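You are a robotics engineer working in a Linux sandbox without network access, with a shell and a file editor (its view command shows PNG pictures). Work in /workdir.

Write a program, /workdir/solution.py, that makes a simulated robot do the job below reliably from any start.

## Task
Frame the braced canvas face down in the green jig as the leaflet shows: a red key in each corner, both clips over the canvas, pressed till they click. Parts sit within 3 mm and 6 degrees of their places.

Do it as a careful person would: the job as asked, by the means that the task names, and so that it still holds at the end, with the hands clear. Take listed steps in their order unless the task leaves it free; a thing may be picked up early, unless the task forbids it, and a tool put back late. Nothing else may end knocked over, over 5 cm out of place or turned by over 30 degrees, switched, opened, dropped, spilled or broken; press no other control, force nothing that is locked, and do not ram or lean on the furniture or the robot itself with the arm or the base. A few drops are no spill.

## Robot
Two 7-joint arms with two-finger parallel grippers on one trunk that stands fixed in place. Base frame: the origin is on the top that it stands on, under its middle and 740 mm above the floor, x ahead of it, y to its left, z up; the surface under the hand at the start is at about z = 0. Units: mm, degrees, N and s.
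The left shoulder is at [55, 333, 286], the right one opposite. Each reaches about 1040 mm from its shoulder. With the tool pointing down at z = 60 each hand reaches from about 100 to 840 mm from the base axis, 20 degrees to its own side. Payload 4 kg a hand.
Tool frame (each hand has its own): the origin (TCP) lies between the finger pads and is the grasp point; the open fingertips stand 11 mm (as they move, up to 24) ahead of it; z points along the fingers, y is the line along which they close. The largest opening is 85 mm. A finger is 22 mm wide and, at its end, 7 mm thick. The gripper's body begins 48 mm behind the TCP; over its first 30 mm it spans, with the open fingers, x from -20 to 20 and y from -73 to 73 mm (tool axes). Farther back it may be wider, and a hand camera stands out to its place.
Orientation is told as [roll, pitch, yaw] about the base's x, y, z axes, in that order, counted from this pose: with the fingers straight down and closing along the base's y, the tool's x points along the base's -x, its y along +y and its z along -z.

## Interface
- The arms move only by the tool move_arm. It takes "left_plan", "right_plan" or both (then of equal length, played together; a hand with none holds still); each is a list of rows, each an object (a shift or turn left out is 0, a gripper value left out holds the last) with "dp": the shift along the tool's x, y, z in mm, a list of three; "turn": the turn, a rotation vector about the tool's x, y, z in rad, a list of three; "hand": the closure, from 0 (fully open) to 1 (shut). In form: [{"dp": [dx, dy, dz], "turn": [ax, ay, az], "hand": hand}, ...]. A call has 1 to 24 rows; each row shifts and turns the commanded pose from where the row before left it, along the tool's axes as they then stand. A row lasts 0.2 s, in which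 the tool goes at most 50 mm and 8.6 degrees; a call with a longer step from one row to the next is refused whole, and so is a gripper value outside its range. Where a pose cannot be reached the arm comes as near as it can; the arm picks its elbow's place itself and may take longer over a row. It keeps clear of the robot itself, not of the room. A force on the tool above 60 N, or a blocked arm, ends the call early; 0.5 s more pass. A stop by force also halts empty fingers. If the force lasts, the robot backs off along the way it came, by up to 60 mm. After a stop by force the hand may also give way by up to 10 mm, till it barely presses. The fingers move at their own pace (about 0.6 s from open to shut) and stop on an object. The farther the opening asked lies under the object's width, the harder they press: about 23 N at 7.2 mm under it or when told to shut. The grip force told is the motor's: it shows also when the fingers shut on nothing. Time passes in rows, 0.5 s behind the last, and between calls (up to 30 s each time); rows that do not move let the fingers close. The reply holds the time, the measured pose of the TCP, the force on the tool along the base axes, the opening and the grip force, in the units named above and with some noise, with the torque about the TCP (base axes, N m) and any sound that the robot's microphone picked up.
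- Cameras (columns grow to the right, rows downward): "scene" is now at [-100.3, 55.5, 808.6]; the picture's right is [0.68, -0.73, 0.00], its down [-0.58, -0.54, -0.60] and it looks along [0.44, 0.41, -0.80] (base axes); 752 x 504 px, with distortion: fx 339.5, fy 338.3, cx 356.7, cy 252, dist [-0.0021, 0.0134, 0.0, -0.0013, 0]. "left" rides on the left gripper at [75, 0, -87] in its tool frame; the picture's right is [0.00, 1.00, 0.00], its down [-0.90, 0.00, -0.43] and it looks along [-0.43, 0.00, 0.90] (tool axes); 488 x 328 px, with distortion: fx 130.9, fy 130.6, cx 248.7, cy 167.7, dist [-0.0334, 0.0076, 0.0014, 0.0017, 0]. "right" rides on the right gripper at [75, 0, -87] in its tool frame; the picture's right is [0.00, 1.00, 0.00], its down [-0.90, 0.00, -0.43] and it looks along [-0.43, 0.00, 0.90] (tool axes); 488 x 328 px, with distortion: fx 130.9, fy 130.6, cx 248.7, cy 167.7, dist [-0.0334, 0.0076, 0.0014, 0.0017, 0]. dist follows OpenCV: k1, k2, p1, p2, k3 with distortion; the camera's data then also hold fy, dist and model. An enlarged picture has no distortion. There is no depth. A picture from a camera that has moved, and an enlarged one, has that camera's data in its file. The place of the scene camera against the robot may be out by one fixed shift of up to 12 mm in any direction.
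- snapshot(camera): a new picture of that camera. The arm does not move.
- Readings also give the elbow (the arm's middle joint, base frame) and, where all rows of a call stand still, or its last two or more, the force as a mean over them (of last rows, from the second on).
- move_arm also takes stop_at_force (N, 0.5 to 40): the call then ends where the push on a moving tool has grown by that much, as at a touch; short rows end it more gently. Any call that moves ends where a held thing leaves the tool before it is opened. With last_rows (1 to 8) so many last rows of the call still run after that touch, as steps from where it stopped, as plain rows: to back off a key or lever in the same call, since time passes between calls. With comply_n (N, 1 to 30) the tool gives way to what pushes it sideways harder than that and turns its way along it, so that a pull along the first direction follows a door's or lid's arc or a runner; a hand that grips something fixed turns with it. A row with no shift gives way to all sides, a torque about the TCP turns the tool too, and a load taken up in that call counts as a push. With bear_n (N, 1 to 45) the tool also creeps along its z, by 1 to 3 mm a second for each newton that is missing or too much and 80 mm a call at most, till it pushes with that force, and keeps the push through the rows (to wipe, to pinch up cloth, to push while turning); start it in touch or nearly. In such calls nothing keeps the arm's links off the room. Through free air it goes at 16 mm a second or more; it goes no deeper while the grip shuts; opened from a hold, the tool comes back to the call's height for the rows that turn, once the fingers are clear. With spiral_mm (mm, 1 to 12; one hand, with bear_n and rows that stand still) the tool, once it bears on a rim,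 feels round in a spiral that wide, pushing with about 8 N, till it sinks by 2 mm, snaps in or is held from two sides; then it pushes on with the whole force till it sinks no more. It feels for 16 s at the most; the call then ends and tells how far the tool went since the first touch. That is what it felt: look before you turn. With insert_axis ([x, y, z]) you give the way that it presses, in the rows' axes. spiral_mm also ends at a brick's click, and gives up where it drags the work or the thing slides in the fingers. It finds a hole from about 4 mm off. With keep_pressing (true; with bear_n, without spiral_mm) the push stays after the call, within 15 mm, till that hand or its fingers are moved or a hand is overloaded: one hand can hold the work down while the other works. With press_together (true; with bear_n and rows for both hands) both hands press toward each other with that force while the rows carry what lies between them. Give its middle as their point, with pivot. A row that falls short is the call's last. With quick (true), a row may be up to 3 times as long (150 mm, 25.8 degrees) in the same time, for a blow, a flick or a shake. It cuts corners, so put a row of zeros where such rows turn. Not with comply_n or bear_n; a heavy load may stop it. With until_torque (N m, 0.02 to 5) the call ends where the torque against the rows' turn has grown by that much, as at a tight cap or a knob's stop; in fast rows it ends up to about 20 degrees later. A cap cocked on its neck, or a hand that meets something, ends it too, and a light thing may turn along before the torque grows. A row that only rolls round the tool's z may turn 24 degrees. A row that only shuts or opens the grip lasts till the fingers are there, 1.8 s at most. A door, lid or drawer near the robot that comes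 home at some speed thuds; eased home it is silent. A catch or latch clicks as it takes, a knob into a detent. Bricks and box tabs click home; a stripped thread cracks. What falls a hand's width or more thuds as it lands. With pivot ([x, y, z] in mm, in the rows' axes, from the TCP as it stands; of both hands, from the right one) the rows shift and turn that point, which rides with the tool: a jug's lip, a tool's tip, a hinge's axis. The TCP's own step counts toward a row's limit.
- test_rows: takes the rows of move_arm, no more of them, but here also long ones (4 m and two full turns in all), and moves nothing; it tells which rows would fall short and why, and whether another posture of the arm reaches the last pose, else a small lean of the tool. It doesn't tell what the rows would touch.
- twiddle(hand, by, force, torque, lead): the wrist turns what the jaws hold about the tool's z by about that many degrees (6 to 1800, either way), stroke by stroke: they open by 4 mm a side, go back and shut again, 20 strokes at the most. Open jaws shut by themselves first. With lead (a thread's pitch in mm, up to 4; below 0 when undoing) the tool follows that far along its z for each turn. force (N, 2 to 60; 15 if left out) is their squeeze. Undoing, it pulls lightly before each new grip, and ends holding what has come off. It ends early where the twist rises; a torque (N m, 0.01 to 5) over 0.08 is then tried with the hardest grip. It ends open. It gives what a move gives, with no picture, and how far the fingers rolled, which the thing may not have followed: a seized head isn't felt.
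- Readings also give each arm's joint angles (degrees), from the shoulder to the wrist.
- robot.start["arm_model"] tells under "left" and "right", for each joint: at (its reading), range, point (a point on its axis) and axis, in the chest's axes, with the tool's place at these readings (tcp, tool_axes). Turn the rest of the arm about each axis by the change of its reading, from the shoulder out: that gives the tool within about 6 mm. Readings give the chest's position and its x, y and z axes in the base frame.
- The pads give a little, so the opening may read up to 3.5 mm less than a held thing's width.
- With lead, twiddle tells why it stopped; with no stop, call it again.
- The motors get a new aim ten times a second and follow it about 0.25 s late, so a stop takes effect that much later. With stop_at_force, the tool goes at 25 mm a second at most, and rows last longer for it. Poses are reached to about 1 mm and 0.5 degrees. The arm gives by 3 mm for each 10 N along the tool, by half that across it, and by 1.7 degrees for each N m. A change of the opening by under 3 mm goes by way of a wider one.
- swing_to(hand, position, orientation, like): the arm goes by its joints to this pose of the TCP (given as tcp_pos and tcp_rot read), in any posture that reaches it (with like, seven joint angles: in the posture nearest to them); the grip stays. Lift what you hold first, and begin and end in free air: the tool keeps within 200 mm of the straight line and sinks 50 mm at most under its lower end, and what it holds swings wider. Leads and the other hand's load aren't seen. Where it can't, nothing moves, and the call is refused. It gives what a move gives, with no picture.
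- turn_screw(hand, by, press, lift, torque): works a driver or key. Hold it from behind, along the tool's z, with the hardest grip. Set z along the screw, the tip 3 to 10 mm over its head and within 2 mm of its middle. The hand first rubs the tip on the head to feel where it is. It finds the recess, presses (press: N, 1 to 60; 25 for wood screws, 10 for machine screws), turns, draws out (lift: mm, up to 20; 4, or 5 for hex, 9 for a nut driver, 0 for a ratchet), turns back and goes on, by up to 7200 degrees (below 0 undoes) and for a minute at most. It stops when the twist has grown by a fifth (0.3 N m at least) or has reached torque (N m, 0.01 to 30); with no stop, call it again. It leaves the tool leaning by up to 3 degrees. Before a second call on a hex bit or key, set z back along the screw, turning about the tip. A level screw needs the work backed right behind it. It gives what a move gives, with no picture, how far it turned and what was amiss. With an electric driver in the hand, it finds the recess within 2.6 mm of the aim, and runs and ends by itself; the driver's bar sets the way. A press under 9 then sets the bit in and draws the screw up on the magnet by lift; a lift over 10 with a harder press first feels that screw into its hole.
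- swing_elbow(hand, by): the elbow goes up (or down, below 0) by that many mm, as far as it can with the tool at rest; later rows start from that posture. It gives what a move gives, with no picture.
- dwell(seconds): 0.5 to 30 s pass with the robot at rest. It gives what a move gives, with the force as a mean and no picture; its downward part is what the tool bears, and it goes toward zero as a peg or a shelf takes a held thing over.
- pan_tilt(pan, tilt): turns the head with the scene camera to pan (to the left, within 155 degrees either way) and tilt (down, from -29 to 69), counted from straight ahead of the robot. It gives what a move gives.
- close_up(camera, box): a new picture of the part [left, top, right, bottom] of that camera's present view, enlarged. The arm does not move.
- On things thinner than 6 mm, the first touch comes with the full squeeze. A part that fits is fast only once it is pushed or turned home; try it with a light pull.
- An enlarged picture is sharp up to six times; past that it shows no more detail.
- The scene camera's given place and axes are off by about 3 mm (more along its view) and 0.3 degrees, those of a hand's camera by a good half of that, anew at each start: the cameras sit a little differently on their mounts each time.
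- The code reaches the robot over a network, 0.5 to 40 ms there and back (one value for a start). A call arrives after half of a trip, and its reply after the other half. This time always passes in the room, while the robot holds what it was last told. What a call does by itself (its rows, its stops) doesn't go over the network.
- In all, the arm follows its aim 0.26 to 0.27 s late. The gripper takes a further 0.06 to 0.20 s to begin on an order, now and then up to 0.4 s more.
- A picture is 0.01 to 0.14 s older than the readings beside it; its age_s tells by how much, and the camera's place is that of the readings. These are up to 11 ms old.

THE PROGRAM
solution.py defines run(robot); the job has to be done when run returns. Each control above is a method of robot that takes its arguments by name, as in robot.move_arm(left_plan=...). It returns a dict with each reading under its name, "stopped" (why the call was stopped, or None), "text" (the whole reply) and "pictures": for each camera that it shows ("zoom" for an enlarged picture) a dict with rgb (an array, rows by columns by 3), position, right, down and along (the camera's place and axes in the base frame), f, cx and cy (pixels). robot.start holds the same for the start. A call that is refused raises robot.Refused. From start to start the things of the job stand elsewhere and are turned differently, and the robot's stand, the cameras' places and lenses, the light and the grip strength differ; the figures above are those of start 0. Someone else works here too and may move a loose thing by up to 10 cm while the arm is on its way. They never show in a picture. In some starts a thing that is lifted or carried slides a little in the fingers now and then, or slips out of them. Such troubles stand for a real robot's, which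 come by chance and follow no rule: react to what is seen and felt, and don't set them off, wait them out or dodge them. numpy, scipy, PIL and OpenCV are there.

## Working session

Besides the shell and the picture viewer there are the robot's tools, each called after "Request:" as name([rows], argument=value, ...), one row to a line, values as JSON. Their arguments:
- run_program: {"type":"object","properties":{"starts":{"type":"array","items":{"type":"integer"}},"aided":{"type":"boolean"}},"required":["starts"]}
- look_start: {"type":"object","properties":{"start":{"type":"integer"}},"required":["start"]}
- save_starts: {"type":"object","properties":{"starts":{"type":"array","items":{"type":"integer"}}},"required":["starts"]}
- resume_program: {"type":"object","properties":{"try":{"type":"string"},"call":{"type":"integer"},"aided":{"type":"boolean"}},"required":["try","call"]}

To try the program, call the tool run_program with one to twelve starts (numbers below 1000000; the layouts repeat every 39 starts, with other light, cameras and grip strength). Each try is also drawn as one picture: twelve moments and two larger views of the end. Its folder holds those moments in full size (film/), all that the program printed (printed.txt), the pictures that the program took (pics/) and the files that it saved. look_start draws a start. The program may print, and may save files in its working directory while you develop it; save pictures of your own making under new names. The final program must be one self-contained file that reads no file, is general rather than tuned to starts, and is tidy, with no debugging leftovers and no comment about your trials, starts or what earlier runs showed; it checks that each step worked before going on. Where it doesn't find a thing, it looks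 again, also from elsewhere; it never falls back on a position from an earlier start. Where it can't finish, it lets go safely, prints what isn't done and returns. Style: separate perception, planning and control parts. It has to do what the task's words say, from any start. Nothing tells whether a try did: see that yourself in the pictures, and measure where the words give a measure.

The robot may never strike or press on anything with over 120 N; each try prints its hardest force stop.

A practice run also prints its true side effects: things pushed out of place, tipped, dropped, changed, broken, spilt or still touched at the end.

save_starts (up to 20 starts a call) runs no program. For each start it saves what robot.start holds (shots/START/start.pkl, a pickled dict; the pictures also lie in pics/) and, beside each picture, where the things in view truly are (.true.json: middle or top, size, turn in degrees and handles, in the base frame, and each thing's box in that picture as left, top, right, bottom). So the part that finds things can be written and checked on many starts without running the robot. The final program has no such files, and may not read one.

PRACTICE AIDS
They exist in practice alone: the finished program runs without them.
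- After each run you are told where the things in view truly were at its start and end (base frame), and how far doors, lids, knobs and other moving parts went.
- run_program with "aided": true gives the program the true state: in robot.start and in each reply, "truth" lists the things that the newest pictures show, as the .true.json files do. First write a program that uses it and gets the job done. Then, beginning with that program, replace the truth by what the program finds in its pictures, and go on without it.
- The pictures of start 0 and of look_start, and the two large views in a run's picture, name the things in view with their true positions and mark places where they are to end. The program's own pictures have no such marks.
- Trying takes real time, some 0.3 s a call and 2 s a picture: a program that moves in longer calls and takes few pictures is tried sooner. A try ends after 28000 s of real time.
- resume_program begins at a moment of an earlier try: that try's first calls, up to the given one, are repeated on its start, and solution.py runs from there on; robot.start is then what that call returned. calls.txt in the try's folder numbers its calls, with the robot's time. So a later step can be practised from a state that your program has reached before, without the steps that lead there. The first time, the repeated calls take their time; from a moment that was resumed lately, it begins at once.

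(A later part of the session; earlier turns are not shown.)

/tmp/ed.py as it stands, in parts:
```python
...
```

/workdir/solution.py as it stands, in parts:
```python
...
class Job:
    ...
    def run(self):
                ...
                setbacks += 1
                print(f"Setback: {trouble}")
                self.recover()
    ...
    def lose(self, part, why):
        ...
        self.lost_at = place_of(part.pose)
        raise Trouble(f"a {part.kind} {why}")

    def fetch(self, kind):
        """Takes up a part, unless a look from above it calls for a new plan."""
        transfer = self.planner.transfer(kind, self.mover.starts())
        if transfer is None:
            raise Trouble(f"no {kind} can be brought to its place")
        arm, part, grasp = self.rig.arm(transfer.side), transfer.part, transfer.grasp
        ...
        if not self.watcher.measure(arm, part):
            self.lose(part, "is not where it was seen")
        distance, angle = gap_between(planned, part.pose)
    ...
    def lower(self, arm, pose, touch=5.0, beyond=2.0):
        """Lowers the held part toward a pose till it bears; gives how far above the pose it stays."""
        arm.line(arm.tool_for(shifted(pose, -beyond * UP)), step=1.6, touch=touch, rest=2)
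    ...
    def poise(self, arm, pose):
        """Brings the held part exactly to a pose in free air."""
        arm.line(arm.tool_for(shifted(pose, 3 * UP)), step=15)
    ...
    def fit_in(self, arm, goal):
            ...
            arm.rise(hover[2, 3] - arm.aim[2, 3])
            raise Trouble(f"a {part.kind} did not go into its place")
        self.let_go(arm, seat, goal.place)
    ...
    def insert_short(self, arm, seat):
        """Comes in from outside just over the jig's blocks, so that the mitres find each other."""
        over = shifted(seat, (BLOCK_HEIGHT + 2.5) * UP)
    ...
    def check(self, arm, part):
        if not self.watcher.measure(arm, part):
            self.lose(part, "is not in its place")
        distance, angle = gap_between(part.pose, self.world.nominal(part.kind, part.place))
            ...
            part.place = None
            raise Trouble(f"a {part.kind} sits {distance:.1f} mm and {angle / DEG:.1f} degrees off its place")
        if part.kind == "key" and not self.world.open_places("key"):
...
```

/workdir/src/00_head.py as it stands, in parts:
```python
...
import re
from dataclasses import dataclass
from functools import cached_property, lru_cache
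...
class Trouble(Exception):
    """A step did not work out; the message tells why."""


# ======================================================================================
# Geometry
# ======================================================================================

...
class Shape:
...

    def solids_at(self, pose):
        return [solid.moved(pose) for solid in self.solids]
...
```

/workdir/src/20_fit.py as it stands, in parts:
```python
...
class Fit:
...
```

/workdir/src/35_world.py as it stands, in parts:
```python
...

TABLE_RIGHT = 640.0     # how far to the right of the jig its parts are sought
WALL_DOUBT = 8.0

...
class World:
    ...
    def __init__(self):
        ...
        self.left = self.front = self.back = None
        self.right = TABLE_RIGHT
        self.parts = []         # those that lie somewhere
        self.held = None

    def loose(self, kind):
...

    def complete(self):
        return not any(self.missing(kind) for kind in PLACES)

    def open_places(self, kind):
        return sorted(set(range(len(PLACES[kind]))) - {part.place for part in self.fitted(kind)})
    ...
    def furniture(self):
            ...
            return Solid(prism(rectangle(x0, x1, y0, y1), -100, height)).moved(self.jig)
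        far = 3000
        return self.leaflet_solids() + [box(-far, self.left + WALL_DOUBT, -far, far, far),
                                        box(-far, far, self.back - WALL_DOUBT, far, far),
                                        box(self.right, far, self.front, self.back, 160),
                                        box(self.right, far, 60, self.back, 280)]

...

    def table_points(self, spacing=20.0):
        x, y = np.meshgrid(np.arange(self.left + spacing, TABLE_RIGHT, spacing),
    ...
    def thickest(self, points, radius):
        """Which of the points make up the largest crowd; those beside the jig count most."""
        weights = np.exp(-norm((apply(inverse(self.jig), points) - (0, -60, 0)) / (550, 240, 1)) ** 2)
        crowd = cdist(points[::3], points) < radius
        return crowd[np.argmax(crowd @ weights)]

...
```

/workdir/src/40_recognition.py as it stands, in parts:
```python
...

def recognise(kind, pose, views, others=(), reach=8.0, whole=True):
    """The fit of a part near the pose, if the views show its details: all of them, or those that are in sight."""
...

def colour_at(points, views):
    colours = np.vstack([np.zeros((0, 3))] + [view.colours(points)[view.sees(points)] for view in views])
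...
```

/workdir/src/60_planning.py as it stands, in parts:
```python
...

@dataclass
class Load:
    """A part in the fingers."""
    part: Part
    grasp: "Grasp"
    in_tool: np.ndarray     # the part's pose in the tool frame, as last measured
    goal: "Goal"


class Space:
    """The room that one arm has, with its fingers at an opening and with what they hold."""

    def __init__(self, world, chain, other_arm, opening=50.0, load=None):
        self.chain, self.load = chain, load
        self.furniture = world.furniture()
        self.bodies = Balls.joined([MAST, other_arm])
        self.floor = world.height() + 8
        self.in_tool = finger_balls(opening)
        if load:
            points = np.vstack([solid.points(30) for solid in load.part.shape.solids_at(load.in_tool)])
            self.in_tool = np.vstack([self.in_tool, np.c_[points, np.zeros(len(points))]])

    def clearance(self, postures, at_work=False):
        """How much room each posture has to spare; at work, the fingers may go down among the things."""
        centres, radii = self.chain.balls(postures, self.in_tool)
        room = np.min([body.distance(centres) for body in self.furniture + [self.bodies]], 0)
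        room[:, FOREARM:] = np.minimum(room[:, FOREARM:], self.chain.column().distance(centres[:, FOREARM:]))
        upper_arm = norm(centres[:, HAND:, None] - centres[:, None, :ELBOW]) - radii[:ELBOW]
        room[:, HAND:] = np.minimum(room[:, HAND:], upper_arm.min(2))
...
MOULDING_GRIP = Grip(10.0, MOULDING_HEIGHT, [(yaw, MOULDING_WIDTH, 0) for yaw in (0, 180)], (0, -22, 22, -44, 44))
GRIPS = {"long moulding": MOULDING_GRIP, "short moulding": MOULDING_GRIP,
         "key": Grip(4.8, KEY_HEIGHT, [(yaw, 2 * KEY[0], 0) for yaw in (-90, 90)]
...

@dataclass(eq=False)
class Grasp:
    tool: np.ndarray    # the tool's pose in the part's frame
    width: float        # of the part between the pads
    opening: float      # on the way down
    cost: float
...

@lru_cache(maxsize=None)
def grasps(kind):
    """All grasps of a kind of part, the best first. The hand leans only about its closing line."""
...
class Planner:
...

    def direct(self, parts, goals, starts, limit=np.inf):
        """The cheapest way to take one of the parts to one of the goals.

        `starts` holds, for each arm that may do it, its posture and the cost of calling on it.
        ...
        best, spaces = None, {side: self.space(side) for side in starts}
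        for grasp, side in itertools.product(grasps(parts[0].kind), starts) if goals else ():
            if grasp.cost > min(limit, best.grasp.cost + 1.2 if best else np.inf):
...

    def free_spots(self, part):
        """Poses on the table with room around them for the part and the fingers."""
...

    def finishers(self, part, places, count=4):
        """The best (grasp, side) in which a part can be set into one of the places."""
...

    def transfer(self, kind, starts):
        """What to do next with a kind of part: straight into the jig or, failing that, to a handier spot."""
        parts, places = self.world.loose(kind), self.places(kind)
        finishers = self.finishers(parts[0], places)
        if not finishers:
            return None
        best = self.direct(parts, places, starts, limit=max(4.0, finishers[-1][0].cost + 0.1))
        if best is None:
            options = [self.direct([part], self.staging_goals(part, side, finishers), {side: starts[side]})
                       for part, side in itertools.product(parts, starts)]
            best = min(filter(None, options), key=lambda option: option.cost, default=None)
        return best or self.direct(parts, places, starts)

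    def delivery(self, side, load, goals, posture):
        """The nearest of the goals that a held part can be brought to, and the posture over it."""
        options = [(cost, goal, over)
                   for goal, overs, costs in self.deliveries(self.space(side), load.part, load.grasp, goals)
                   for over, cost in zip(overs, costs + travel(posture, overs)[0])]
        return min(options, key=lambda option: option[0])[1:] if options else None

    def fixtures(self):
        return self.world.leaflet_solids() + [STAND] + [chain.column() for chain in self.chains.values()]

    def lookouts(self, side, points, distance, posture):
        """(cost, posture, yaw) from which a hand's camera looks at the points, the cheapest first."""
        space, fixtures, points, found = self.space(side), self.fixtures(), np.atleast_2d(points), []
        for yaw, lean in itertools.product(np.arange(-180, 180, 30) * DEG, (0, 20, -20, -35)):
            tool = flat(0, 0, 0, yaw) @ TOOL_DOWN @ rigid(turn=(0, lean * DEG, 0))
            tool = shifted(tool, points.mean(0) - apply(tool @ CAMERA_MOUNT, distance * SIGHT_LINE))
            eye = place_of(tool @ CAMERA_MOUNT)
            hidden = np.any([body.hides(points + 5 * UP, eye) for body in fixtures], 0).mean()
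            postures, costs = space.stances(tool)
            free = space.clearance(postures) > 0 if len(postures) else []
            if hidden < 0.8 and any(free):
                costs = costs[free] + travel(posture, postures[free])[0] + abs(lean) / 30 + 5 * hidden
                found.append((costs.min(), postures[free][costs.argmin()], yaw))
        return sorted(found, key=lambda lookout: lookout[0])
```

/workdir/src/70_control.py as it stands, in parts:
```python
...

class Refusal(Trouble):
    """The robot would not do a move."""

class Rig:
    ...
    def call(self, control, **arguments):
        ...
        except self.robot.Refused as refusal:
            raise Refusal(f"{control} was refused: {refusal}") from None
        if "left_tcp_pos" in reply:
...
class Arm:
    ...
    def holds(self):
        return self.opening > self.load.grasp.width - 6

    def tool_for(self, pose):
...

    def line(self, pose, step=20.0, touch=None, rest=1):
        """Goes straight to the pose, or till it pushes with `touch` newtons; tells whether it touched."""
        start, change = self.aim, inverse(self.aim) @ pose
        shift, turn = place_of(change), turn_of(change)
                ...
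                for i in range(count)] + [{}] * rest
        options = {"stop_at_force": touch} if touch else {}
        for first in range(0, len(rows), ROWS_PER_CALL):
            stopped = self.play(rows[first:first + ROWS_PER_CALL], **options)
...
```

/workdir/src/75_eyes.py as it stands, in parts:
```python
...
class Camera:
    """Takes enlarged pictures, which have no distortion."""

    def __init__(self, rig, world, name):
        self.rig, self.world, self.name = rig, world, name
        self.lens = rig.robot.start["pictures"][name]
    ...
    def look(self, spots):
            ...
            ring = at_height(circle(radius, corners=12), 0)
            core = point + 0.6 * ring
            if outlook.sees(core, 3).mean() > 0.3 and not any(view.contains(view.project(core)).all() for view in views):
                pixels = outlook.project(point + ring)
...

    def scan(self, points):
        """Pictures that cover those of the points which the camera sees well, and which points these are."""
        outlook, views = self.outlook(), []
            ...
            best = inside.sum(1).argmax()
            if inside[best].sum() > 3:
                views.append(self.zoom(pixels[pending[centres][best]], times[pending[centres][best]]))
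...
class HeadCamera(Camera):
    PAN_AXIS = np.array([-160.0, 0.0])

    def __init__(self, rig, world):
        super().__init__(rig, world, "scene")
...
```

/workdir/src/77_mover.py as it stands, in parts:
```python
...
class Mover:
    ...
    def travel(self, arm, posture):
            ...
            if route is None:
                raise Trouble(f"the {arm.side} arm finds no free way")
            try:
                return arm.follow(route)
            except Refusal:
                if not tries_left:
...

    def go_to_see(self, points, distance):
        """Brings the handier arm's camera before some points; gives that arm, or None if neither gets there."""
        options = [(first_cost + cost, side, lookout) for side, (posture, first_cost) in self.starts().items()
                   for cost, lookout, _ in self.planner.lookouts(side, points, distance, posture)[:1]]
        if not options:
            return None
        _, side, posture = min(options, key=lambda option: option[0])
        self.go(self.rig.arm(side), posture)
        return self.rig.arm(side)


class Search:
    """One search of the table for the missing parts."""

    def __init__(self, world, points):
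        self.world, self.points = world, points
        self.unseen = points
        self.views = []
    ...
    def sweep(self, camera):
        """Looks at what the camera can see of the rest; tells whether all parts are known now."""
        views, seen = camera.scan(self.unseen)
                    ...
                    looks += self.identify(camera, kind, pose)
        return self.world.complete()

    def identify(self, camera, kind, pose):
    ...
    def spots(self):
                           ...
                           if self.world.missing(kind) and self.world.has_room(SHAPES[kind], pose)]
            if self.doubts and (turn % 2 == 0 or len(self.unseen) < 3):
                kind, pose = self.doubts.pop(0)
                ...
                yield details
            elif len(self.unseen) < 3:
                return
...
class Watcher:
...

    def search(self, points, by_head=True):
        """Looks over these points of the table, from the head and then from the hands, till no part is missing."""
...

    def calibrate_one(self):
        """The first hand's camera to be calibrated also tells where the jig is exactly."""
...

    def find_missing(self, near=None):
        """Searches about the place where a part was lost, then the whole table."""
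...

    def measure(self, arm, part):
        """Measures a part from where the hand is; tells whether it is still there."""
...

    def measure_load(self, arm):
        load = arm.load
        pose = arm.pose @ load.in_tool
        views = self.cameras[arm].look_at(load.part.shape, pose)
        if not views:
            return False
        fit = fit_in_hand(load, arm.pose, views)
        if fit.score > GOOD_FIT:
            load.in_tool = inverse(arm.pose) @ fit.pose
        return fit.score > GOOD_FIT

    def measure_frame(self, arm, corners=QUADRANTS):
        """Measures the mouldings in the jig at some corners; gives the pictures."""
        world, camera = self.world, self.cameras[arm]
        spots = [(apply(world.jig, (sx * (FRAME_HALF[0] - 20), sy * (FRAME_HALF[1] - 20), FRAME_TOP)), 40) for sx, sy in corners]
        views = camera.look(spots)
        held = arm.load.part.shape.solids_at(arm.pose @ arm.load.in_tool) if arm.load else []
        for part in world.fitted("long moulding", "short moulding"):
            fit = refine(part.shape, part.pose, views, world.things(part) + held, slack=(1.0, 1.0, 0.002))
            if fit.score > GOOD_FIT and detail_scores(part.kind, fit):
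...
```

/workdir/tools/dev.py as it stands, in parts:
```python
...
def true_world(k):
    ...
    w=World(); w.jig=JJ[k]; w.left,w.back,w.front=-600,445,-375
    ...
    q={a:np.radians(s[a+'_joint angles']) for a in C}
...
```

```bash
cd /workdir && python3 - <<'E'
exec(open('/tmp/ed.py').read())
# ---- world
sub('src/35_world.py',"""TABLE_RIGHT = 640.0     # how far to the right of the jig its parts are sought
""","""TABLE_RIGHT = 680.0     # how far to the right of the jig its parts are sought
OWN_RIGHT = 440.0       # up to where nothing of other people's work lies
LOW_RIGHT = 610.0       # up to where nothing tall stands
""")
sub('src/35_world.py',"""        self.right = TABLE_RIGHT
        self.parts = []         # those that lie somewhere
        self.held = None
""","""        self.parts = []         # those that lie somewhere
""")
sub('src/35_world.py',"""    def complete(self):
        return not any(self.missing(kind) for kind in PLACES)

""","")
sub('src/35_world.py',"""        far = 3000
""","""        far = 3000
        right = max([LOW_RIGHT] + [(inverse(self.jig) @ part.pose)[0, 3] + 110 for part in self.parts])
""")
sub('src/35_world.py',"box(self.right, far, self.front","box(right, far, self.front")
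sub('src/35_world.py',"box(self.right, far, 60","box(right, far, 60")
sub('src/35_world.py',"spacing=20.0","spacing=16.0")
sub('src/35_world.py',"""        weights = np.exp(-norm((apply(inverse(self.jig), points) - (0, -60, 0)) / (550, 240, 1)) ** 2)
        crowd = cdist(points[::3], points) < radius
""","""        weights = np.exp(-norm((apply(inverse(self.jig), points) - (-100, -40, 0)) / (620, 300, 1)) ** 4)
        crowd = cdist(points[::len(points) // 300 + 1], points) < radius
""")
# ---- planning
between('src/60_planning.py','@dataclass\nclass Load:','class Space:','''@dataclass
class Load:
    """A part in the fingers."""
    part: Part
    grasp: "Grasp"
    in_tool: np.ndarray     # the part's pose in the tool frame, as last measured
    goal: "Goal"
    tries: int = 2          # how often it may still be offered to a place before it has to be taken anew


''')
between('src/60_planning.py','@dataclass\nclass Grip:','@dataclass(eq=False)\nclass Grasp','''@dataclass
class Grip:
    """How a kind of part is taken."""
    lows: tuple         # heights of the fingertips over the part's underside, the best first
    top: float          # up to where the pads touch it
    ways: list          # (turn of the hand against the part in degrees, width between the pads, cost)
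    offsets: list       # (along the pads, cost)
    sparing: float = 0  # how far over its place the fingers stay, where it sinks in deeper than they can


def either_way(*offsets):
    return [(0, 0)] + [(sign * offset, cost) for offset, cost in offsets for sign in (-1, 1)]


MOULDING_GRIP = Grip((10.0, BOARD_TOP + 3), MOULDING_HEIGHT, [(yaw, MOULDING_WIDTH, 0) for yaw in (0, 180)],
                     either_way((22, 0.8), (44, 2.3)))
GRIPS = {"long moulding": MOULDING_GRIP, "short moulding": MOULDING_GRIP,
         "key": Grip((4.8,), KEY_HEIGHT, [(yaw, 2 * KEY[0], 0) for yaw in (-90, 90)]
                     + [(yaw, 2 * KEY[1], 2.5) for yaw in (0, 180)], [(0, 0)], POCKET_DEPTH),
         "canvas": Grip((5.0,), CANVAS_HEIGHT, [(yaw, BRACE_WIDTH, 0) for yaw in (-90, 90)], either_way((15, 0.5))),
         "clip": Grip((5.5,), CLIP_HEIGHT, [(yaw - 90, 2 * CLIP_RADIUS, abs(yaw) / 120)
                                            for yaw in range(-150, 181, 30)], [(0, 0)])}
LEANS = (0, 12, -12, 24, -24, 36, -36, 48, 60)      # above 0 the camera is on the upper side
FINGER_MARGIN = 2.5
RELEASE_PLAY = 8.0      # how much wider than the part the fingers open to let go of it


''')
sub('src/60_planning.py',"    width: float        # of the part between the pads\n","    width: float        # of the part between the pads; 0 if the closed fingers only press on it\n")
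between('src/60_planning.py','@lru_cache(maxsize=None)\ndef grasps(','@lru_cache(maxsize=None)\ndef gripper_skin','''def leaning(yaw, lean):
    """The hand, turned about the vertical and leaning about its closing line, in degrees."""
    return flat(0, 0, 0, yaw * DEG) @ TOOL_DOWN @ rigid(turn=(0, lean * DEG, 0))


@lru_cache(maxsize=None)
def grasps(kind):
    """All grasps of a kind of part, the best first."""
    grip, found = GRIPS[kind], []
    for (yaw, width, way_cost), (offset, offset_cost), low, lean in itertools.product(
            grip.ways, grip.offsets, grip.lows, LEANS):
        tool = shifted(pads_over(leaning(yaw, lean), width, low, grip.top), offset * flat(0, 0, 0, yaw * DEG)[:3, 0])
        cost = way_cost + offset_cost + (abs(lean) / 15) ** 1.5 + (low - grip.lows[0]) / 2
        found += [Grasp(tool, width, width + 18, cost), Grasp(tool, width, width + 9, cost + 0.5)]
    return sorted(found, key=lambda grasp: grasp.cost)


@lru_cache(maxsize=None)
def touches(kind):
    """Ways to set the closed fingers on top of a part, a little above it; beside the pin, if it has one."""
    height = GRIPS[kind].top + FINGER_MARGIN + 0.5
    spots = (-25, 25) if kind == "long moulding" else (0,)
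    found = [Grasp(shifted(pads_over(leaning(yaw, lean), 0, height, height + 0.5), (x, 0, 0)), 0, 0, abs(lean) / 12)
             for x, yaw, lean in itertools.product(spots, range(0, 360, 30), LEANS)]
    return sorted(found, key=lambda grasp: grasp.cost)


''')
sub('src/60_planning.py','''    def direct(self, parts, goals, starts, limit=np.inf):
        """The cheapest way to take one of the parts to one of the goals.
''','''    def direct(self, parts, goals, starts, choices, limit=np.inf):
        """The cheapest way to take one of the parts to one of the goals, in one of the grasps to choose from.
''')
sub('src/60_planning.py',"itertools.product(grasps(parts[0].kind), starts) if goals","itertools.product(choices, starts) if goals")
between('src/60_planning.py','    def free_spots(','    def finishers(','''    def room_for(self, part, poses, outline):
        """For each pose of a part on the table, the room between an outline of it and all else."""
        world = self.world
        outlines = (outline * [1, 1, 0] + 5 * UP) @ poses[:, :3, :3].transpose(0, 2, 1) + poses[:, None, :3, 3]
        room = [body.distance(outlines) for body in world.things(part) + world.furniture() + self.fixtures()]
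        return np.min(room + [apply(inverse(world.jig), outlines)[..., 1] - world.front - 20], 0).min(1)

    def free_spots(self, part):
        """Poses on the table with room around them for the part and the fingers."""
        world = self.world
        spots = itertools.product(np.arange(world.left + 100, OWN_RIGHT - part.shape.radius, 40),
                                  np.arange(world.front + 80, world.back - 100, 40),
                                  np.arange(0, part.shape.period, np.pi / 4))
        poses = np.array([world.jig @ flat(x, y, 0, yaw) for x, y, yaw in spots])
        fingers = at_height(circle(grasps(part.kind)[0].opening / 2 + 12, corners=8), 0)
        outline = np.vstack([solid.points(25) for solid in part.shape.solids] + [fingers])
        return poses[self.room_for(part, poses, outline) > 12]

    def drag_goals(self, part):
        """Spots that a part can be drawn to without touching anything, and at which it can be taken."""
        spaces = [self.space(side) for side in self.chains]
        for reach in (30, 55, 90):
            found = []
            for shift in at_height(circle(reach, corners=16), 0):
                way = np.array([shifted(part.pose, share * shift) for share in np.linspace(0, 1, 7)])
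                room = self.room_for(part, way, part.shape.skin)
                if room.min() > min(room[0], 4) - 0.5 and room[-1] > 15 and any(
                        len(self.stances(space, part, way[-1], grasp.tool, grasp.opening + 10)[0])
                        for grasp in grasps(part.kind)[:40] for space in spaces):
                    found.append((room[-1], Goal(way[-1])))
            if found:
                return [goal for _, goal in sorted(found, key=lambda option: -option[0])[:2]]
        return []

''')
between('src/60_planning.py','    def transfer(','    def fixtures(','''    def transfer(self, kind, starts):
        """What to do next with a kind of part: take it into the jig, take it to a handier spot, or draw it free."""
        def cheapest(options):
            return min(filter(None, options), key=lambda option: option.cost, default=None)

        parts, places, choices = self.world.loose(kind), self.places(kind), grasps(kind)
        finishers = self.finishers(parts[0], places)
        if not finishers:
            return None
        return (self.direct(parts, places, starts, choices, max(4.0, finishers[-1][0].cost + 0.1))
                or cheapest(self.direct([part], self.staging_goals(part, side, finishers), {side: starts[side]}, choices)
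                            for part, side in itertools.product(parts, starts))
                or self.direct(parts, places, starts, choices)
                or cheapest(self.direct([part], self.drag_goals(part), starts, touches(kind)) for part in parts))

    def goals_for(self, side, load):
        """Lists of goals for a held part, the most wanted first."""
        part = load.part
        places = self.places(part.kind)
        if load.goal:
            yield [goal for goal in [load.goal] if load.tries or goal.place is None]
            yield places if load.tries else []
        finishers = self.finishers(part, places)
        yield self.staging_goals(part, side, finishers, 20) if finishers else []
        yield [Goal(pose) for pose in self.random.permutation(self.free_spots(part))[:150]]

    def delivery(self, side, load, posture):
        """Where to bring a held part, and the posture over that goal; None if there is nowhere."""
        for goals in self.goals_for(side, load):
            options = [(cost, goal, over)
                       for goal, overs, costs in self.deliveries(self.space(side), load.part, load.grasp, goals)
                       for over, cost in zip(overs, costs + travel(posture, overs)[0])]
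            if options:
                return min(options, key=lambda option: option[0])[1:]
        return None

''')
between('src/60_planning.py','    def lookouts(',None,'''    def lookouts(self, side, points, distance, posture):
        """(cost, posture, yaw) from which a hand's camera looks at the points, the cheapest first."""
        space, points, found = self.space(side), np.atleast_2d(points), []
        for yaw, lean in itertools.product(range(-180, 180, 30), (0, 20, -20, -35)):
            tool = leaning(yaw, lean)
            tool = shifted(tool, points.mean(0) - apply(tool @ CAMERA_MOUNT, distance * SIGHT_LINE))
            postures, costs = space.stances(tool)
            free = space.clearance(postures) > 0 if len(postures) else []
            if any(free):
                costs = costs[free] + travel(posture, postures[free])[0]
                best, eye = postures[free][costs.argmin()], place_of(tool @ CAMERA_MOUNT)
                bodies = self.fixtures() + [space.bodies, space.chain.body(best, with_hand=False)]
                hidden = np.any([body.hides(points + 5 * UP, eye) for body in bodies], 0).mean()
                found += [(costs.min() + abs(lean) / 30 + 8 * hidden, best, yaw * DEG)] if hidden < 0.8 else []
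        return sorted(found, key=lambda lookout: lookout[0])
''')
# ---- control
sub('src/70_control.py',"""        return self.opening > self.load.grasp.width - 6
""","""        return self.opening > 5
""")
sub('src/70_control.py','''    def line(self, pose, step=20.0, touch=None, rest=1):
        """Goes straight to the pose, or till it pushes with `touch` newtons; tells whether it touched."""
''','''    def line(self, pose, step=20.0, touch=None, rest=1, **options):
        """Goes straight to the pose, or till it pushes with `touch` newtons; tells whether it touched."""
''')
sub('src/70_control.py','''        options = {"stop_at_force": touch} if touch else {}
''','''        options.update({"stop_at_force": touch} if touch else {})
''')
# ---- eyes
sub('src/75_eyes.py',"""            core = point + 0.6 * ring
            if outlook.sees(core, 3).mean() > 0.3 and""","""            core = point + np.vstack([0.6 * ring, 0.2 * ring])
            if outlook.sees(core, 3).mean() > 0.15 and""")
sub('src/75_eyes.py','''    def scan(self, points):
''','''    def scan(self, points):
''')
sub('src/75_eyes.py',"if inside[best].sum() > 3:","if inside[best].sum() >= self.fewest:")
sub('src/75_eyes.py','''    """Takes enlarged pictures, which have no distortion."""
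''','''    """Takes enlarged pictures, which have no distortion."""

    fewest = 1      # how many points of the table a picture has to be of use for
''')
sub('src/75_eyes.py',"""    PAN_AXIS = np.array([-160.0, 0.0])
""","""    PAN_AXIS = np.array([-160.0, 0.0])
    fewest = 6
""")
# ---- mover / watcher
between('src/77_mover.py','    def go_to_see(','class Search:','''    def go_to_see(self, points, distance):
        """Brings the handier arm's camera before some points; gives that arm, or None if neither gets there."""
        options = [(first_cost + cost, side, lookout) for side, (posture, first_cost) in self.starts().items()
                   for cost, lookout, _ in self.planner.lookouts(side, points, distance, posture)[:2]]
        for _, side, posture in sorted(options, key=lambda option: option[0]):
            try:
                self.go(self.rig.arm(side), posture)
                return self.rig.arm(side)
            except NoWay:
                continue
        return None


''')
sub('src/77_mover.py','raise Trouble(f"the {arm.side} arm finds no free way")','raise NoWay(f"the {arm.side} arm finds no free way")')
sub('src/77_mover.py','except Refusal:','except NoWay:')
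sub('src/70_control.py','''class Refusal(Trouble):
    """The robot would not do a move."""''','''class NoWay(Trouble):
    """There is no way to a posture, or the robot would not go it."""''')
sub('src/70_control.py','raise Refusal(','raise NoWay(')
sub('src/77_mover.py','''    """One search of the table for the missing parts."""

    def __init__(self, world, points):
        self.world, self.points = world, points
''','''    """One search of the table, till no part of some kinds is missing."""

    def __init__(self, world, kinds, points):
        self.world, self.kinds, self.points = world, kinds, points
''')
sub('src/77_mover.py',"tells whether all parts are known now","tells whether the search is over")
sub('src/77_mover.py',"        return self.world.complete()\n","        return not any(self.world.missing(kind) for kind in self.kinds)\n")
sub('src/77_mover.py',"(turn % 2 == 0 or len(self.unseen) < 3)","(turn % 2 == 0 or not len(self.unseen))")
sub('src/77_mover.py',"elif len(self.unseen) < 3:","elif not len(self.unseen):")
between('src/77_mover.py','    def search(self','    def calibrate_one(','''    def search(self, kinds, points, by_head=True):
        """Looks over these points of the table, from the head and then from the hands; tells whether that did."""
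        world = self.world
        search = Search(world, kinds, points[np.all([body.distance(points + 5 * UP) > 5
                                                     for body in self.mover.planner.fixtures()], 0)])
        if any(search.sweep(camera) for arm, camera in self.cameras.items() if camera.calibrated and arm.pose[2, 3] < 300):
            return True
        if by_head and len(search.unseen):
            self.head.face(search.unseen[world.thickest(search.unseen, 500)].mean(0))
            if search.sweep(self.head):
                return True
            for arm in self.rig.arms:
                self.mover.rest(arm)
            outside = search.unseen
            for _ in range(3):
                if search.sweep(self.head):
                    return True
                outlook = self.head.outlook()
                outside = outside[~outlook.contains(outlook.project(outside), 4)]
                if len(outside) < 6:
                    break
                self.head.face(outside[world.thickest(outside, 500)].mean(0))
        self.calibrate_one()
        for spot in itertools.islice(search.spots(), 8 if by_head else 20):
            arm = self.mover.go_to_see(spot, 320)
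            if arm and search.sweep(self.cameras[arm]):
                return True
        return False

''')
between('src/77_mover.py','    def find_missing(','    def measure(','''    def find(self, kind, near=None):
        """Searches about the place where a part was lost, then the whole table, then all again from near by."""
        points = self.world.table_points()
        return (near is not None and self.search([kind], points[norm(points[:, :2] - near[:2]) < 260])
                or self.search([kind], points) or self.search([kind], points, by_head=False))

''')
between('src/77_mover.py','    def measure_load(','    def measure_frame(','''    def measure_load(self, arm):
        """Measures the part in the fingers, if it is in sight; tells whether nothing speaks against its pose."""
        load = arm.load
        views = self.cameras[arm].look_at(load.part.shape, arm.pose @ load.in_tool)
        if not views or not detail_scores(load.part.kind, Fit.judged(load.part.shape, arm.pose @ load.in_tool, views)):
            return True
        fit = fit_in_hand(load, arm.pose, views)
        if not is_sound(load.part.kind, fit, whole=False):
            return False
        load.in_tool = inverse(arm.pose) @ fit.pose
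        return True

    def sees_key(self, arm, key):
        """Whether both wings of a key show in its pockets."""
        views = self.cameras[arm].look_at(key.shape, key.pose)
        wings = [colour_at(apply(key.pose, at_height(circle(2, x, corners=6), KEY_HEIGHT)), views) for x in (-7, 7)]
        return all(colour is not None and colour[0] > 1.7 * colour[1] for colour in wings)

''')
between('src/40_recognition.py','def recognise(','def colour_at(','''def is_sound(kind, fit, whole):
    """Whether a fit bears out a part's details: nearly all of them, or else those that are in sight."""
    scores = detail_scores(kind, fit)
    enough = len(scores) >= (min(len(SHAPES[kind].details), 3) if whole else 1)
    return enough and fit.score > GOOD_FIT and min(scores) > FAIR_FIT


def recognise(kind, pose, views, others=(), reach=8.0, whole=True):
    """The fit of a part near the pose, if the views show one."""
    fit = fit_near(kind, pose, views, others, reach) if views else None
    return fit if fit and is_sound(kind, fit, whole) else None


''')
E
cat > src/80_job.py <<'E'


# ======================================================================================
# Control, part 4: taking parts and putting them down
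# ======================================================================================

class Hands:
    """What an arm does with a part once it hovers over the part or over where the part is to go."""

    def __init__(self, world):
        self.world = world

    def approach(self, arm, part, tool, beyond=0.0):
        """Comes down to a tool pose at a part; tells whether the fingers met something."""
        arm.line(shifted(tool, 35 * UP), rest=0)
        touched = arm.line(shifted(tool, -beyond * UP), step=5, touch=6, rest=2)
        part.rough = True
        return touched

    def pick(self, arm, part, grasp, goal):
        if self.approach(arm, part, part.pose @ grasp.tool):
            raise Trouble(f"the fingers came down on something at a {part.kind}")
        width = arm.grip()
        if not -4 < width - grasp.width < 2:
            arm.open_to(grasp.opening)
            raise Trouble(f"the fingers closed to {width:.0f} mm at a {part.kind}")
        self.world.parts.remove(part)
        arm.load = Load(part, grasp, held_pose(part, grasp, arm.pose), goal)
        arm.rise(lift_from(part.pose))

    def drag(self, arm, part, touch, goal):
        """Draws a part over the table under the closed fingertips."""
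        if not self.approach(arm, part, part.pose @ touch.tool, beyond=7):
            raise Trouble(f"the fingers found no {part.kind} to draw free")
        arm.line(shifted(arm.aim, place_of(goal.pose) - place_of(part.pose)), step=5, bear_n=4)
        part.pose, arm.aim = goal.pose, arm.pose
        arm.rise(lift_from(part.pose) - 5)

    def poise(self, arm, pose):
        """Brings the held part exactly to a pose in free air."""
        arm.line(arm.tool_for(shifted(pose, 3 * UP)), step=15)
        arm.trim(arm.tool_for(pose))

    def lower(self, arm, pose, touch=5.0, beyond=2.0):
        """Lowers the held part toward a pose till it bears; gives how far above the pose it stays."""
        arm.line(arm.tool_for(shifted(pose, -beyond * UP)), step=1.6, touch=touch, rest=2)
        return (arm.pose @ arm.load.in_tool)[2, 3] - pose[2, 3]

    def let_go(self, arm, pose, place=None):
        part = arm.load.part
        arm.open_to(arm.opening + RELEASE_PLAY)
        part.pose, part.place, part.rough = pose, place, place is None
        self.world.parts.append(part)
        arm.load = None

    def set_down(self, arm, pose):
        if not arm.line(arm.tool_for(shifted(pose, 8 * UP)), step=5, touch=5):
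            self.lower(arm, pose)
        self.let_go(arm, pose)
        arm.rise(lift_from(pose))

    def insert(self, arm, seat):
        """Sets the held part into its place; tells whether it went in."""
        ways = {"long moulding": self.insert_long, "short moulding": self.insert_short, "key": self.insert_key,
                "canvas": self.insert_canvas, "clip": self.insert_clip}
        return ways[arm.load.part.kind](arm, seat)

    def insert_long(self, arm, seat):
        seat = seat @ flat(0, -0.3)
        self.poise(arm, shifted(seat, (BLOCK_HEIGHT + 2) * UP))
        return self.lower(arm, seat) < 2

    def insert_short(self, arm, seat):
        """Comes in from outside just over the jig's blocks, so that the mitres find each other."""
        over = shifted(seat, (BLOCK_HEIGHT + 2.5) * UP)
        self.poise(arm, shifted(seat @ flat(0, -5), (MOULDING_HEIGHT + 2) * UP))
        if self.lower(arm, over @ flat(0, -5), beyond=0) > 3:
            return False
        arm.trim(arm.tool_for(over @ flat(0, -0.3)))
        return self.lower(arm, seat @ flat(0, -0.3)) < 2

    def insert_key(self, arm, seat):
        """The fingers take a key into its pockets only as far as they stand back from its foot."""
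        self.poise(arm, shifted(seat, (POCKET_DEPTH + 1.5) * UP))
        return self.lower(arm, shifted(seat, (POCKET_DEPTH - 5) * UP), beyond=1.5) < 2

    def insert_canvas(self, arm, seat):
        self.poise(arm, shifted(seat, (MOULDING_HEIGHT - LIP_HEIGHT + 1.5) * UP))
        return self.lower(arm, seat) < 2

    def insert_clip(self, arm, seat):
        self.poise(arm, shifted(seat, (PIN_HEIGHT + 1.5) * UP))
        arm.heard_click = False
        return self.lower(arm, seat, touch=12, beyond=5) < 2 or arm.heard_click

    def press(self, arm, point, force):
        """Presses down on a point with the closed fingertips; gives how far above it they stay."""
        tool = shifted(pads_over(rigid(turn=turn_of(arm.aim)), 0, 0, 0.5), point)
        arm.rise(16)
        arm.grip()
        arm.line(shifted(tool, 13 * UP), rest=0)
        arm.line(shifted(tool, -force / 3 * UP), step=2.5, touch=force, rest=2)
        return arm.pose[2, 3] - tool[2, 3]


# ======================================================================================
# The job
# ======================================================================================

TOLERANCE = (2.5, 4 * DEG)      # how far from its place a part may sit
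MOST_STEPS = 40                 # for one part
MOST_SETBACKS = 10


class Job:
    def __init__(self, robot):
        self.rig, self.world = Rig(robot), World()
        self.mover = Mover(self.rig, self.world)
        self.planner = self.mover.planner
        self.watcher = Watcher(self.rig, self.world, self.mover)
        self.hands = Hands(self.world)
        self.lost_at = None

    def work(self):
        self.watcher.survey_room()
        self.persist(self.take_stock)
        for kind, places in PLACES.items():
            for _ in places:
                self.persist(self.advance, kind)

    def persist(self, step, *arguments):
        """Repeats a step till it tells that it is done, making good what goes wrong on the way."""
        setbacks = 0
        for _ in range(MOST_STEPS):
            try:
                self.recover()
                if step(*arguments):
                    return
            except Trouble as trouble:
                setbacks += 1
                if setbacks > MOST_SETBACKS or isinstance(trouble, Hopeless):
                    raise
                print(f"Setback: {trouble}")
        raise Trouble("the work makes no headway")

    def recover(self):
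        """Takes note of a part that has slipped out, and lifts the hands clear of the things."""
        for arm in self.rig.arms:
            if arm.load and not arm.holds():
                self.lost_at, arm.load = place_of(arm.pose), None
            if arm.pose[2, 3] < HOVER:
                arm.aim = arm.pose
                arm.rise(HOVER + 25 - arm.pose[2, 3])

    def take_stock(self):
        self.watcher.search(PLACES, self.world.table_points())
        self.watcher.calibrate_one()
        return True

    def advance(self, kind):
        """Does the next thing toward fitting one more part of a kind; tells whether it is in its place."""
        for arm in self.rig.arms:
            if arm.load:
                return self.deliver(arm)
        if self.lost_at is not None or not self.world.loose(kind):
            near, self.lost_at = self.lost_at, None
            if not self.watcher.find(kind, near) and not self.world.loose(kind):
                raise Hopeless(f"a {kind} is nowhere to be seen")
        self.fetch(kind)
        return False

    def lose(self, part, why):
        self.world.parts.remove(part)
        self.lost_at = place_of(part.pose)
        raise Trouble(f"a {part.kind} {why}")

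    def fetch(self, kind):
        """Takes up a part, unless a look from above it calls for a new plan."""
        transfer = self.planner.transfer(kind, self.mover.starts())
        if transfer is None:
            raise Hopeless(f"no {kind} can be brought to its place")
        arm, part, grasp = self.rig.arm(transfer.side), transfer.part, transfer.grasp
        if not self.watcher.cameras[arm].calibrated:
            self.watcher.calibrate(arm)
            return
        part.setbacks += 0.3
        self.mover.go(arm, transfer.posture)
        arm.open_to(grasp.opening)
        planned = part.pose
        for other in self.world.parts:
            if other is not part and other.rough and finger_room(planned @ grasp.tool, grasp.opening, other.solids()) < 15:
                self.watcher.measure(arm, other)
        if not self.watcher.measure(arm, part):
            self.lose(part, "is not where it was seen")
        distance, angle = gap_between(planned, part.pose)
        if distance < 20 and angle < 12 * DEG and self.planner.fingers_fit(part, part.pose, grasp.tool, grasp.opening):
            (self.hands.pick if grasp.width else self.hands.drag)(arm, part, grasp, transfer.goal)

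    def deliver(self, arm):
        """Brings the held part to its place or to a free spot; tells whether it is in its place."""
        load = arm.load
        choice = self.planner.delivery(arm.side, load, arm.posture)
        if choice is None:
            raise Hopeless(f"there is nowhere to put the {load.part.kind}")
        load.goal, posture = choice
        try:
            self.mover.go(arm, posture)
        except NoWay:
            load.goal = None
            raise
        known = self.watcher.measure_load(arm)
        if load.goal.place is None:
            self.hands.set_down(arm, load.goal.pose)
            return False
        if not known:
            load.tries = 0
            raise Trouble(f"the {load.part.kind} does not sit in the fingers as it should")
        distance, angle = gap_between(inverse(load.in_tool), load.grasp.tool)
        if distance > 5 or angle > 4 * DEG:
            load.grasp = replace(load.grasp, tool=inverse(load.in_tool))
            raise Trouble(f"the {load.part.kind} has slid in the fingers")
        self.fit_in(arm, load.part, load.goal)
        return True

    def seat_for(self, arm, kind, goal):
        """The place of the held part, after a fresh look at the mouldings that it goes onto."""
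        if kind in ("key", "clip"):
            x, y, _ = place_of(PLACES[kind][goal.place])
            self.watcher.measure_frame(arm, [(sx, sy) for sx, sy in QUADRANTS if sx * x >= -1 and sy * y > 0])
        seat = self.world.seat(kind, goal.place)
        return seat @ flat(0, 0, 0, np.pi * round(yaw_of(inverse(seat) @ goal.pose) / np.pi))

    def fit_in(self, arm, part, goal):
        hover, seat = arm.aim, self.seat_for(arm, part.kind, goal)
        arm.load.tries -= 1
        if not self.hands.insert(arm, seat):
            arm.rise(hover[2, 3] - arm.aim[2, 3])
            raise Trouble(f"a {part.kind} did not go into its place")
        self.hands.let_go(arm, seat, goal.place)
        home = True
        if part.kind == "key":
            home = self.hands.press(arm, np.r_[seat[:2, 3], FRAME_TOP], 8) < 2
        elif part.kind == "clip" and not arm.heard_click:
            home = self.hands.press(arm, apply(seat, CLIP_HEIGHT * UP), 25) < 1.5 or arm.heard_click
        arm.rise(hover[2, 3] - arm.aim[2, 3])
        self.check(arm, part, home)

    def check(self, arm, part, home):
        """Looks at a part that was just let go of."""
        if part.kind == "key":
            if not (home and self.watcher.sees_key(arm, part)):
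                self.lose(part, "has not gone down into its pockets")
            if not self.world.open_places("key"):
                self.watcher.measure_frame(arm)
            return
        if not self.watcher.measure(arm, part):
            self.lose(part, "is not in its place")
        distance, angle = part.shape.gap_between(part.pose, self.world.nominal(part.kind, part.place))
        if distance > TOLERANCE[0] or angle > TOLERANCE[1] or not home:
            part.place = None
            raise Trouble(f"a {part.kind} sits {distance:.1f} mm and {angle / DEG:.1f} degrees off its place")

    def wind_up(self):
        """Puts down what is still held, takes the hands clear, and tells what is not done."""
        for arm in self.rig.arms if self.world.back else ():
            try:
                self.recover()
                if arm.load:
                    arm.load.tries, arm.load.goal = 0, None
                    self.deliver(arm)
                self.mover.rest(arm)
            except Trouble as trouble:
                print(f"The {arm.side} arm stays where it is: {trouble}")
        left = [f"{len(self.world.open_places(kind))} x {kind}" for kind in PLACES if self.world.open_places(kind)]
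        print(f"Not fitted: {', '.join(left)}" if left else "The frame is finished.")


def run(robot):
    job = Job(robot)
    try:
        job.work()
    except Trouble as trouble:
        print(f"Giving up: {trouble}")
    job.wind_up()
E
python3 - <<'E'
exec(open('/tmp/ed.py').read())
sub('src/00_head.py',"from dataclasses import dataclass","from dataclasses import dataclass, replace")
sub('src/00_head.py','''the message tells why."""
''','''the message tells why."""


class Hopeless(Trouble):
    """Trying again would not help."""
''')
sub('src/00_head.py','''    def solids_at(self, pose):''','''    def gap_between(self, a, b):
        """Distance and turn between two level poses, leaving out turns after which it looks the same."""
        repeats = 2 * np.pi / self.period
        return norm(place_of(a) - place_of(b)), abs(wrap(repeats * (yaw_of(a) - yaw_of(b)))) / repeats

    def solids_at(self, pose):''')
E
cat > tools/debug.py <<'E'

# ---------------- development wrapper (never part of the final program) ----------------
import sys, pickle, time as _time, traceback
np.set_printoptions(suppress=True,precision=1,linewidth=200)
LOG=[]; _T0=_time.time(); _JOB=[None]
_OUT=open('trace.txt','w')
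_print=print
_N=[0]
def _p(*a):
    t='[%4.0f|%3d]'%(_JOB[0].rig.reading['time'],_N[0])
    _print(t,*a,file=_OUT,flush=True)
    if a[0].startswith(('END','STOPPED','Setback','Trace','Not','Giving','The ','REFUSED')): _print(t,*[str(x)[-700:] for x in a])
print=_p
def _xy(P): return '(%.1f %.1f %.1f|%.1f)'%(P[0,3],P[1,3],P[2,3],yaw_of(P)/DEG)
def _d(P): return '(%.1f %.1f %.1f|%.1f %.1f %.1f)'%(*P[:3,3],*(turn_of(P)/DEG))
def _wrap(cls,name,after=None,before=None):
    f=getattr(cls,name) if cls else globals()[name]
    def g(*a,**k):
        s=before(*a,**k) if before else None
        r=f(*a,**k)
        if after: after(r,s,*a,**k)
        return r
    if cls: setattr(cls,name,g)
    else: globals()[name]=g
_call0=Rig.call
def _call(rig,control,**k):
    try: r=_call0(rig,control,**k)
    except NoWay as e:
        _p('REFUSED',str(e)); _p('  from',[a.posture/DEG for a in rig.arms],{n:np.array(v) for n,v in k.items() if 'plan' not in n}); raise
    _N[0]+=1
    if r.get('stopped') and 'as much as was asked' not in r['stopped']: _p('STOPPED',control,r['stopped']); _p('  at',[place_of(a.pose) for a in rig.arms],[a.opening for a in rig.arms])
    m=re.search(r'heard:.*',r.get('text',''))
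    if m: _p('   ',m.group(0))
    return r
Rig.call=_call
def _zoom(v,s,cam,*a,**k):
    occ=[('B',o.centres,np.array(o.radii)) if isinstance(o,Balls) else ('S',o.corners,o.planes) for o in v.occluders]
    arm=getattr(cam,'arm',None); v.idx=len(LOG)
    LOG.append(dict(png=cv2.imencode('.png',v.rgb)[1],f=v.focal,c=v.centre,pose=v.pose,occ=occ,cam=cam.name,n=_N[0],tool=arm.pose if arm else None,
        parts=[(p.kind,p.pose,p.place) for p in cam.world.parts],jig=cam.world.jig,leaflet=cam.world.leaflet,load=(arm.load.part.kind,arm.load.in_tool) if arm and arm.load else None))
_wrap(Camera,'zoom',_zoom)
def _ix(views): return [v.idx for v in views] if len(views)<5 else '%d..%d'%(views[0].idx,views[-1].idx)
_wrap(Watcher,'survey_room',lambda r,s,w:_p('room',_xy(w.world.jig),'leaf',_xy(w.world.leaflet),w.world.left,w.world.back,w.world.front))
_wrap(None,'fit_mount',lambda r,s,sh,P,views,o:_p('mount',_d(r[0]),'score %.2f'%r[1].score,'jig',_xy(r[1].pose),_ix(views)))
_last=[None]
_wrap(None,'locate',lambda r,s,*a,**k:_last.__setitem__(0,r))
def _sc(f,kind): return '%.2f:'%f.score+' '.join('%.2f/%d'%(d.score,len(d.points)) for d in f.details(SHAPES[kind]))
def _rec(r,s,kind,pose,views,*a,**k):
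    if views:
        f=_last[0]; _p('  rec',kind,'OK' if r else 'NO',_xy(f.pose),'d',_xy(inverse(pose)@f.pose),_sc(f,kind),_ix(views))
_wrap(None,'recognise',_rec)
_wrap(None,'fit_in_hand',lambda r,s,load,tool,views:_p('  inhand',load.part.kind,_sc(r,load.part.kind),_d(rigid(apply(inverse(tool),place_of(r.pose))-place_of(load.in_tool),turn_of(inverse(tool)@r.pose@inverse(load.in_tool)))),_ix(views)))
_wrap(Planner,'transfer',lambda r,s,pl,kind,st:_p('PLAN',kind,r and '%s %s -> %s %s lean %.0f gc %.1f open %.0f cost %.1f'%(r.side,_xy(r.part.pose),r.goal.place,_xy(r.goal.pose),np.degrees(np.arccos(-r.grasp.tool[2,2])),r.grasp.cost,r.grasp.opening,r.cost),'%.1fs'%(_time.process_time()-s)),lambda *a:_time.process_time())
_wrap(Arm,'grip',lambda r,s,arm:arm.opening>3 and _p('  grip %.1f F %.0f'%(r,arm.read('grasp_force')),'err',place_of(arm.pose)-place_of(arm.aim)))
def _low(r,s,job,arm,pose,*a,**k): _p('  lower left %.1f'%r,'part-seat',_d(inverse(pose)@arm.pose@arm.load.in_tool),'F',np.array(arm.read('contact_force')))
_wrap(Hands,'lower',_low)
_wrap(Hands,'drag',lambda r,s,h,arm,part,t,g:_p('  dragged to',_xy(g.pose)))
_wrap(Hands,'press',lambda r,s,job,arm,*a:_p('  press %.1f'%r,'F',np.array(arm.read('contact_force'))))
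def _frame(r,s,w,*a,**k): _p('  frame',' '.join(_xy(inverse(w.world.nominal(p.kind,p.place))@p.pose) for p in w.world.fitted('long moulding','short moulding')),_ix(r))
_wrap(Watcher,'measure_frame',_frame)
_wrap(Job,'check',lambda r,s,job,arm,part,home:_p('FITTED',part.kind,part.place,_xy(inverse(job.world.nominal(part.kind,part.place))@part.pose),len(LOG)-1))
_wrap(Watcher,'search',lambda r,s,w,*a,**k:(_p('FOUND',r,len(w.world.parts)),_SURVEY.append(dict(jig=w.world.jig,leaflet=w.world.leaflet,b=(w.world.left,w.world.back,w.world.front),parts=[(p.kind,p.pose,p.place) for p in w.world.parts]))))
_SURVEY=[]
_wrap(Mover,'go_to_see',lambda r,s,m,pt,d:_p('see',pt.mean(0),len(pt),r and r.side,len(LOG)))
_wrap(Space,'route',lambda r,s,*a,**k:(r is None or len(r)>2 or _time.process_time()-s>2) and _p('  route',r and len(r),'%.1fs'%(_time.process_time()-s)),lambda *a,**k:_time.process_time())
class _Stop(Exception): pass
_STOP=globals().get('STOP_AFTER')
_Job=Job
class Job(_Job):
    def __init__(self,robot): _JOB[0]=self; super().__init__(robot)
    def advance(self,kind):
        if _STOP in ('survey',kind): raise _Stop()
        return super().advance(kind)
_run=run
def run(robot):
    try: _run(robot)
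    except _Stop: pass
    except Exception: _p('Trace',traceback.format_exc())
    job=_JOB[0]
    _p('END real %.0f cpu %.0f pics %d'%(_time.time()-_T0,_time.process_time(),len(LOG)))
    pickle.dump(dict(log=LOG,survey=_SURVEY,final=[(p.kind,p.pose,p.place) for p in job.world.parts],jig=job.world.jig),open('log.pkl','wb'))
E
tools/build.sh ""
python3 - <<'E'
exec(open('/tmp/ed.py').read())
sub('tools/dev.py',"    C={a:Chain","    x,y=w.jig[:2,3]; w.jig=flat(round((x-45)/50)*50+45,round(y/50)*50 if x<320 else y,0,-np.pi/2)\n    C={a:Chain")
s=open('/tmp/t9.py').read()
s=s.replace("inverse(tr.grasp.tool))","inverse(tr.grasp.tool),tr.goal)").replace("g,put=P.delivery(cur,load,[tr.goal],q[cur]); b=go(cur,put,load,tr.grasp.width)","g,put=P.delivery(cur,load,q[cur]); b=go(cur,put,load,tr.grasp.width) if tr.grasp.width else 'DRAG'").replace("tr.grasp.cost>0.6","tr.grasp.cost>3").replace("or t1>3 ","or t1>8 ").replace("or len(sys.argv)<4","")
open('/tmp/t9.py','w').write(s)
E
(timeout 500 python3 /tmp/t9.py 8 10 > /tmp/o1.txt 2>&1 &) ; timeout 500 python3 /tmp/t9.py 11 19 6 > /tmp/o2.txt 2>&1; cat /tmp/o1.txt /tmp/o2.txt
```

```text
layout 8 jig [ 295. -100.] -90 11
  park [('1/7s', -10), ('1/7s', 40)]
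   key [319.  55.] right -> None [319.  85.] lean 0 gc 0.0 cost 0.3  1/2s DRAG t 9.4
  total 25 s
layout 10 jig [295.   0.] -90 11
  park [('1/7s', -25), ('1/7s', 40)]
   long moulding [339. 531.] left -> None [339. 501.] lean 12 gc 1.0 cost 3.1 1/8s 2/5s DRAG t 14.9
   key [289. 159.] right -> None [289. 189.] lean 0 gc 0.0 cost 0.2  1/1s DRAG t 11.2
  total 42 s
layout 11 jig [ 295. -100.] -90 11
  park [('1/7s', -10), ('1/7s', 40)]
   key [214. 377.] right -> None [400. 120.] lean 12 gc 3.2 cost 4.2  1/4s 1/2s t 3.0
  total 24 s
layout 19 jig [ 295. -100.] -90 11
  park [('1/7s', -10), ('1/7s', 40)]
   key [193. 400.] right -> None [400. 120.] lean 24 gc 4.5 cost 8.3  1/9s 1/5s t 7.2
   key [280.  60.] right -> None [280.  90.] lean 0 gc 0.0 cost 0.3  1/2s DRAG t 9.3
  total 30 s
layout 6 jig [245. 350.] -90 11
  park [('1/4s', -40), ('1/7s', 40)]
   long moulding [275. 674.] left -> 0 [164. 350.] lean 36 gc 4.5 cost 7.2  1/4s 1/2s t 3.0
   key [ 48. 792.] left -> 2 [163. 457.] lean 36 gc 3.7 cost 6.8  2/11s 1/1s t 1.0
   key [ 62. 703.] left -> None [390.  50.] lean 0 gc 0.0 cost 1.4  2/4s 2/7s t 2.8
   clip [  3. 639.] left -> None [390.  10.] lean 0 gc 0.0 cost 1.6  1/3s 2/5s t 9.3
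  total 28 s
```

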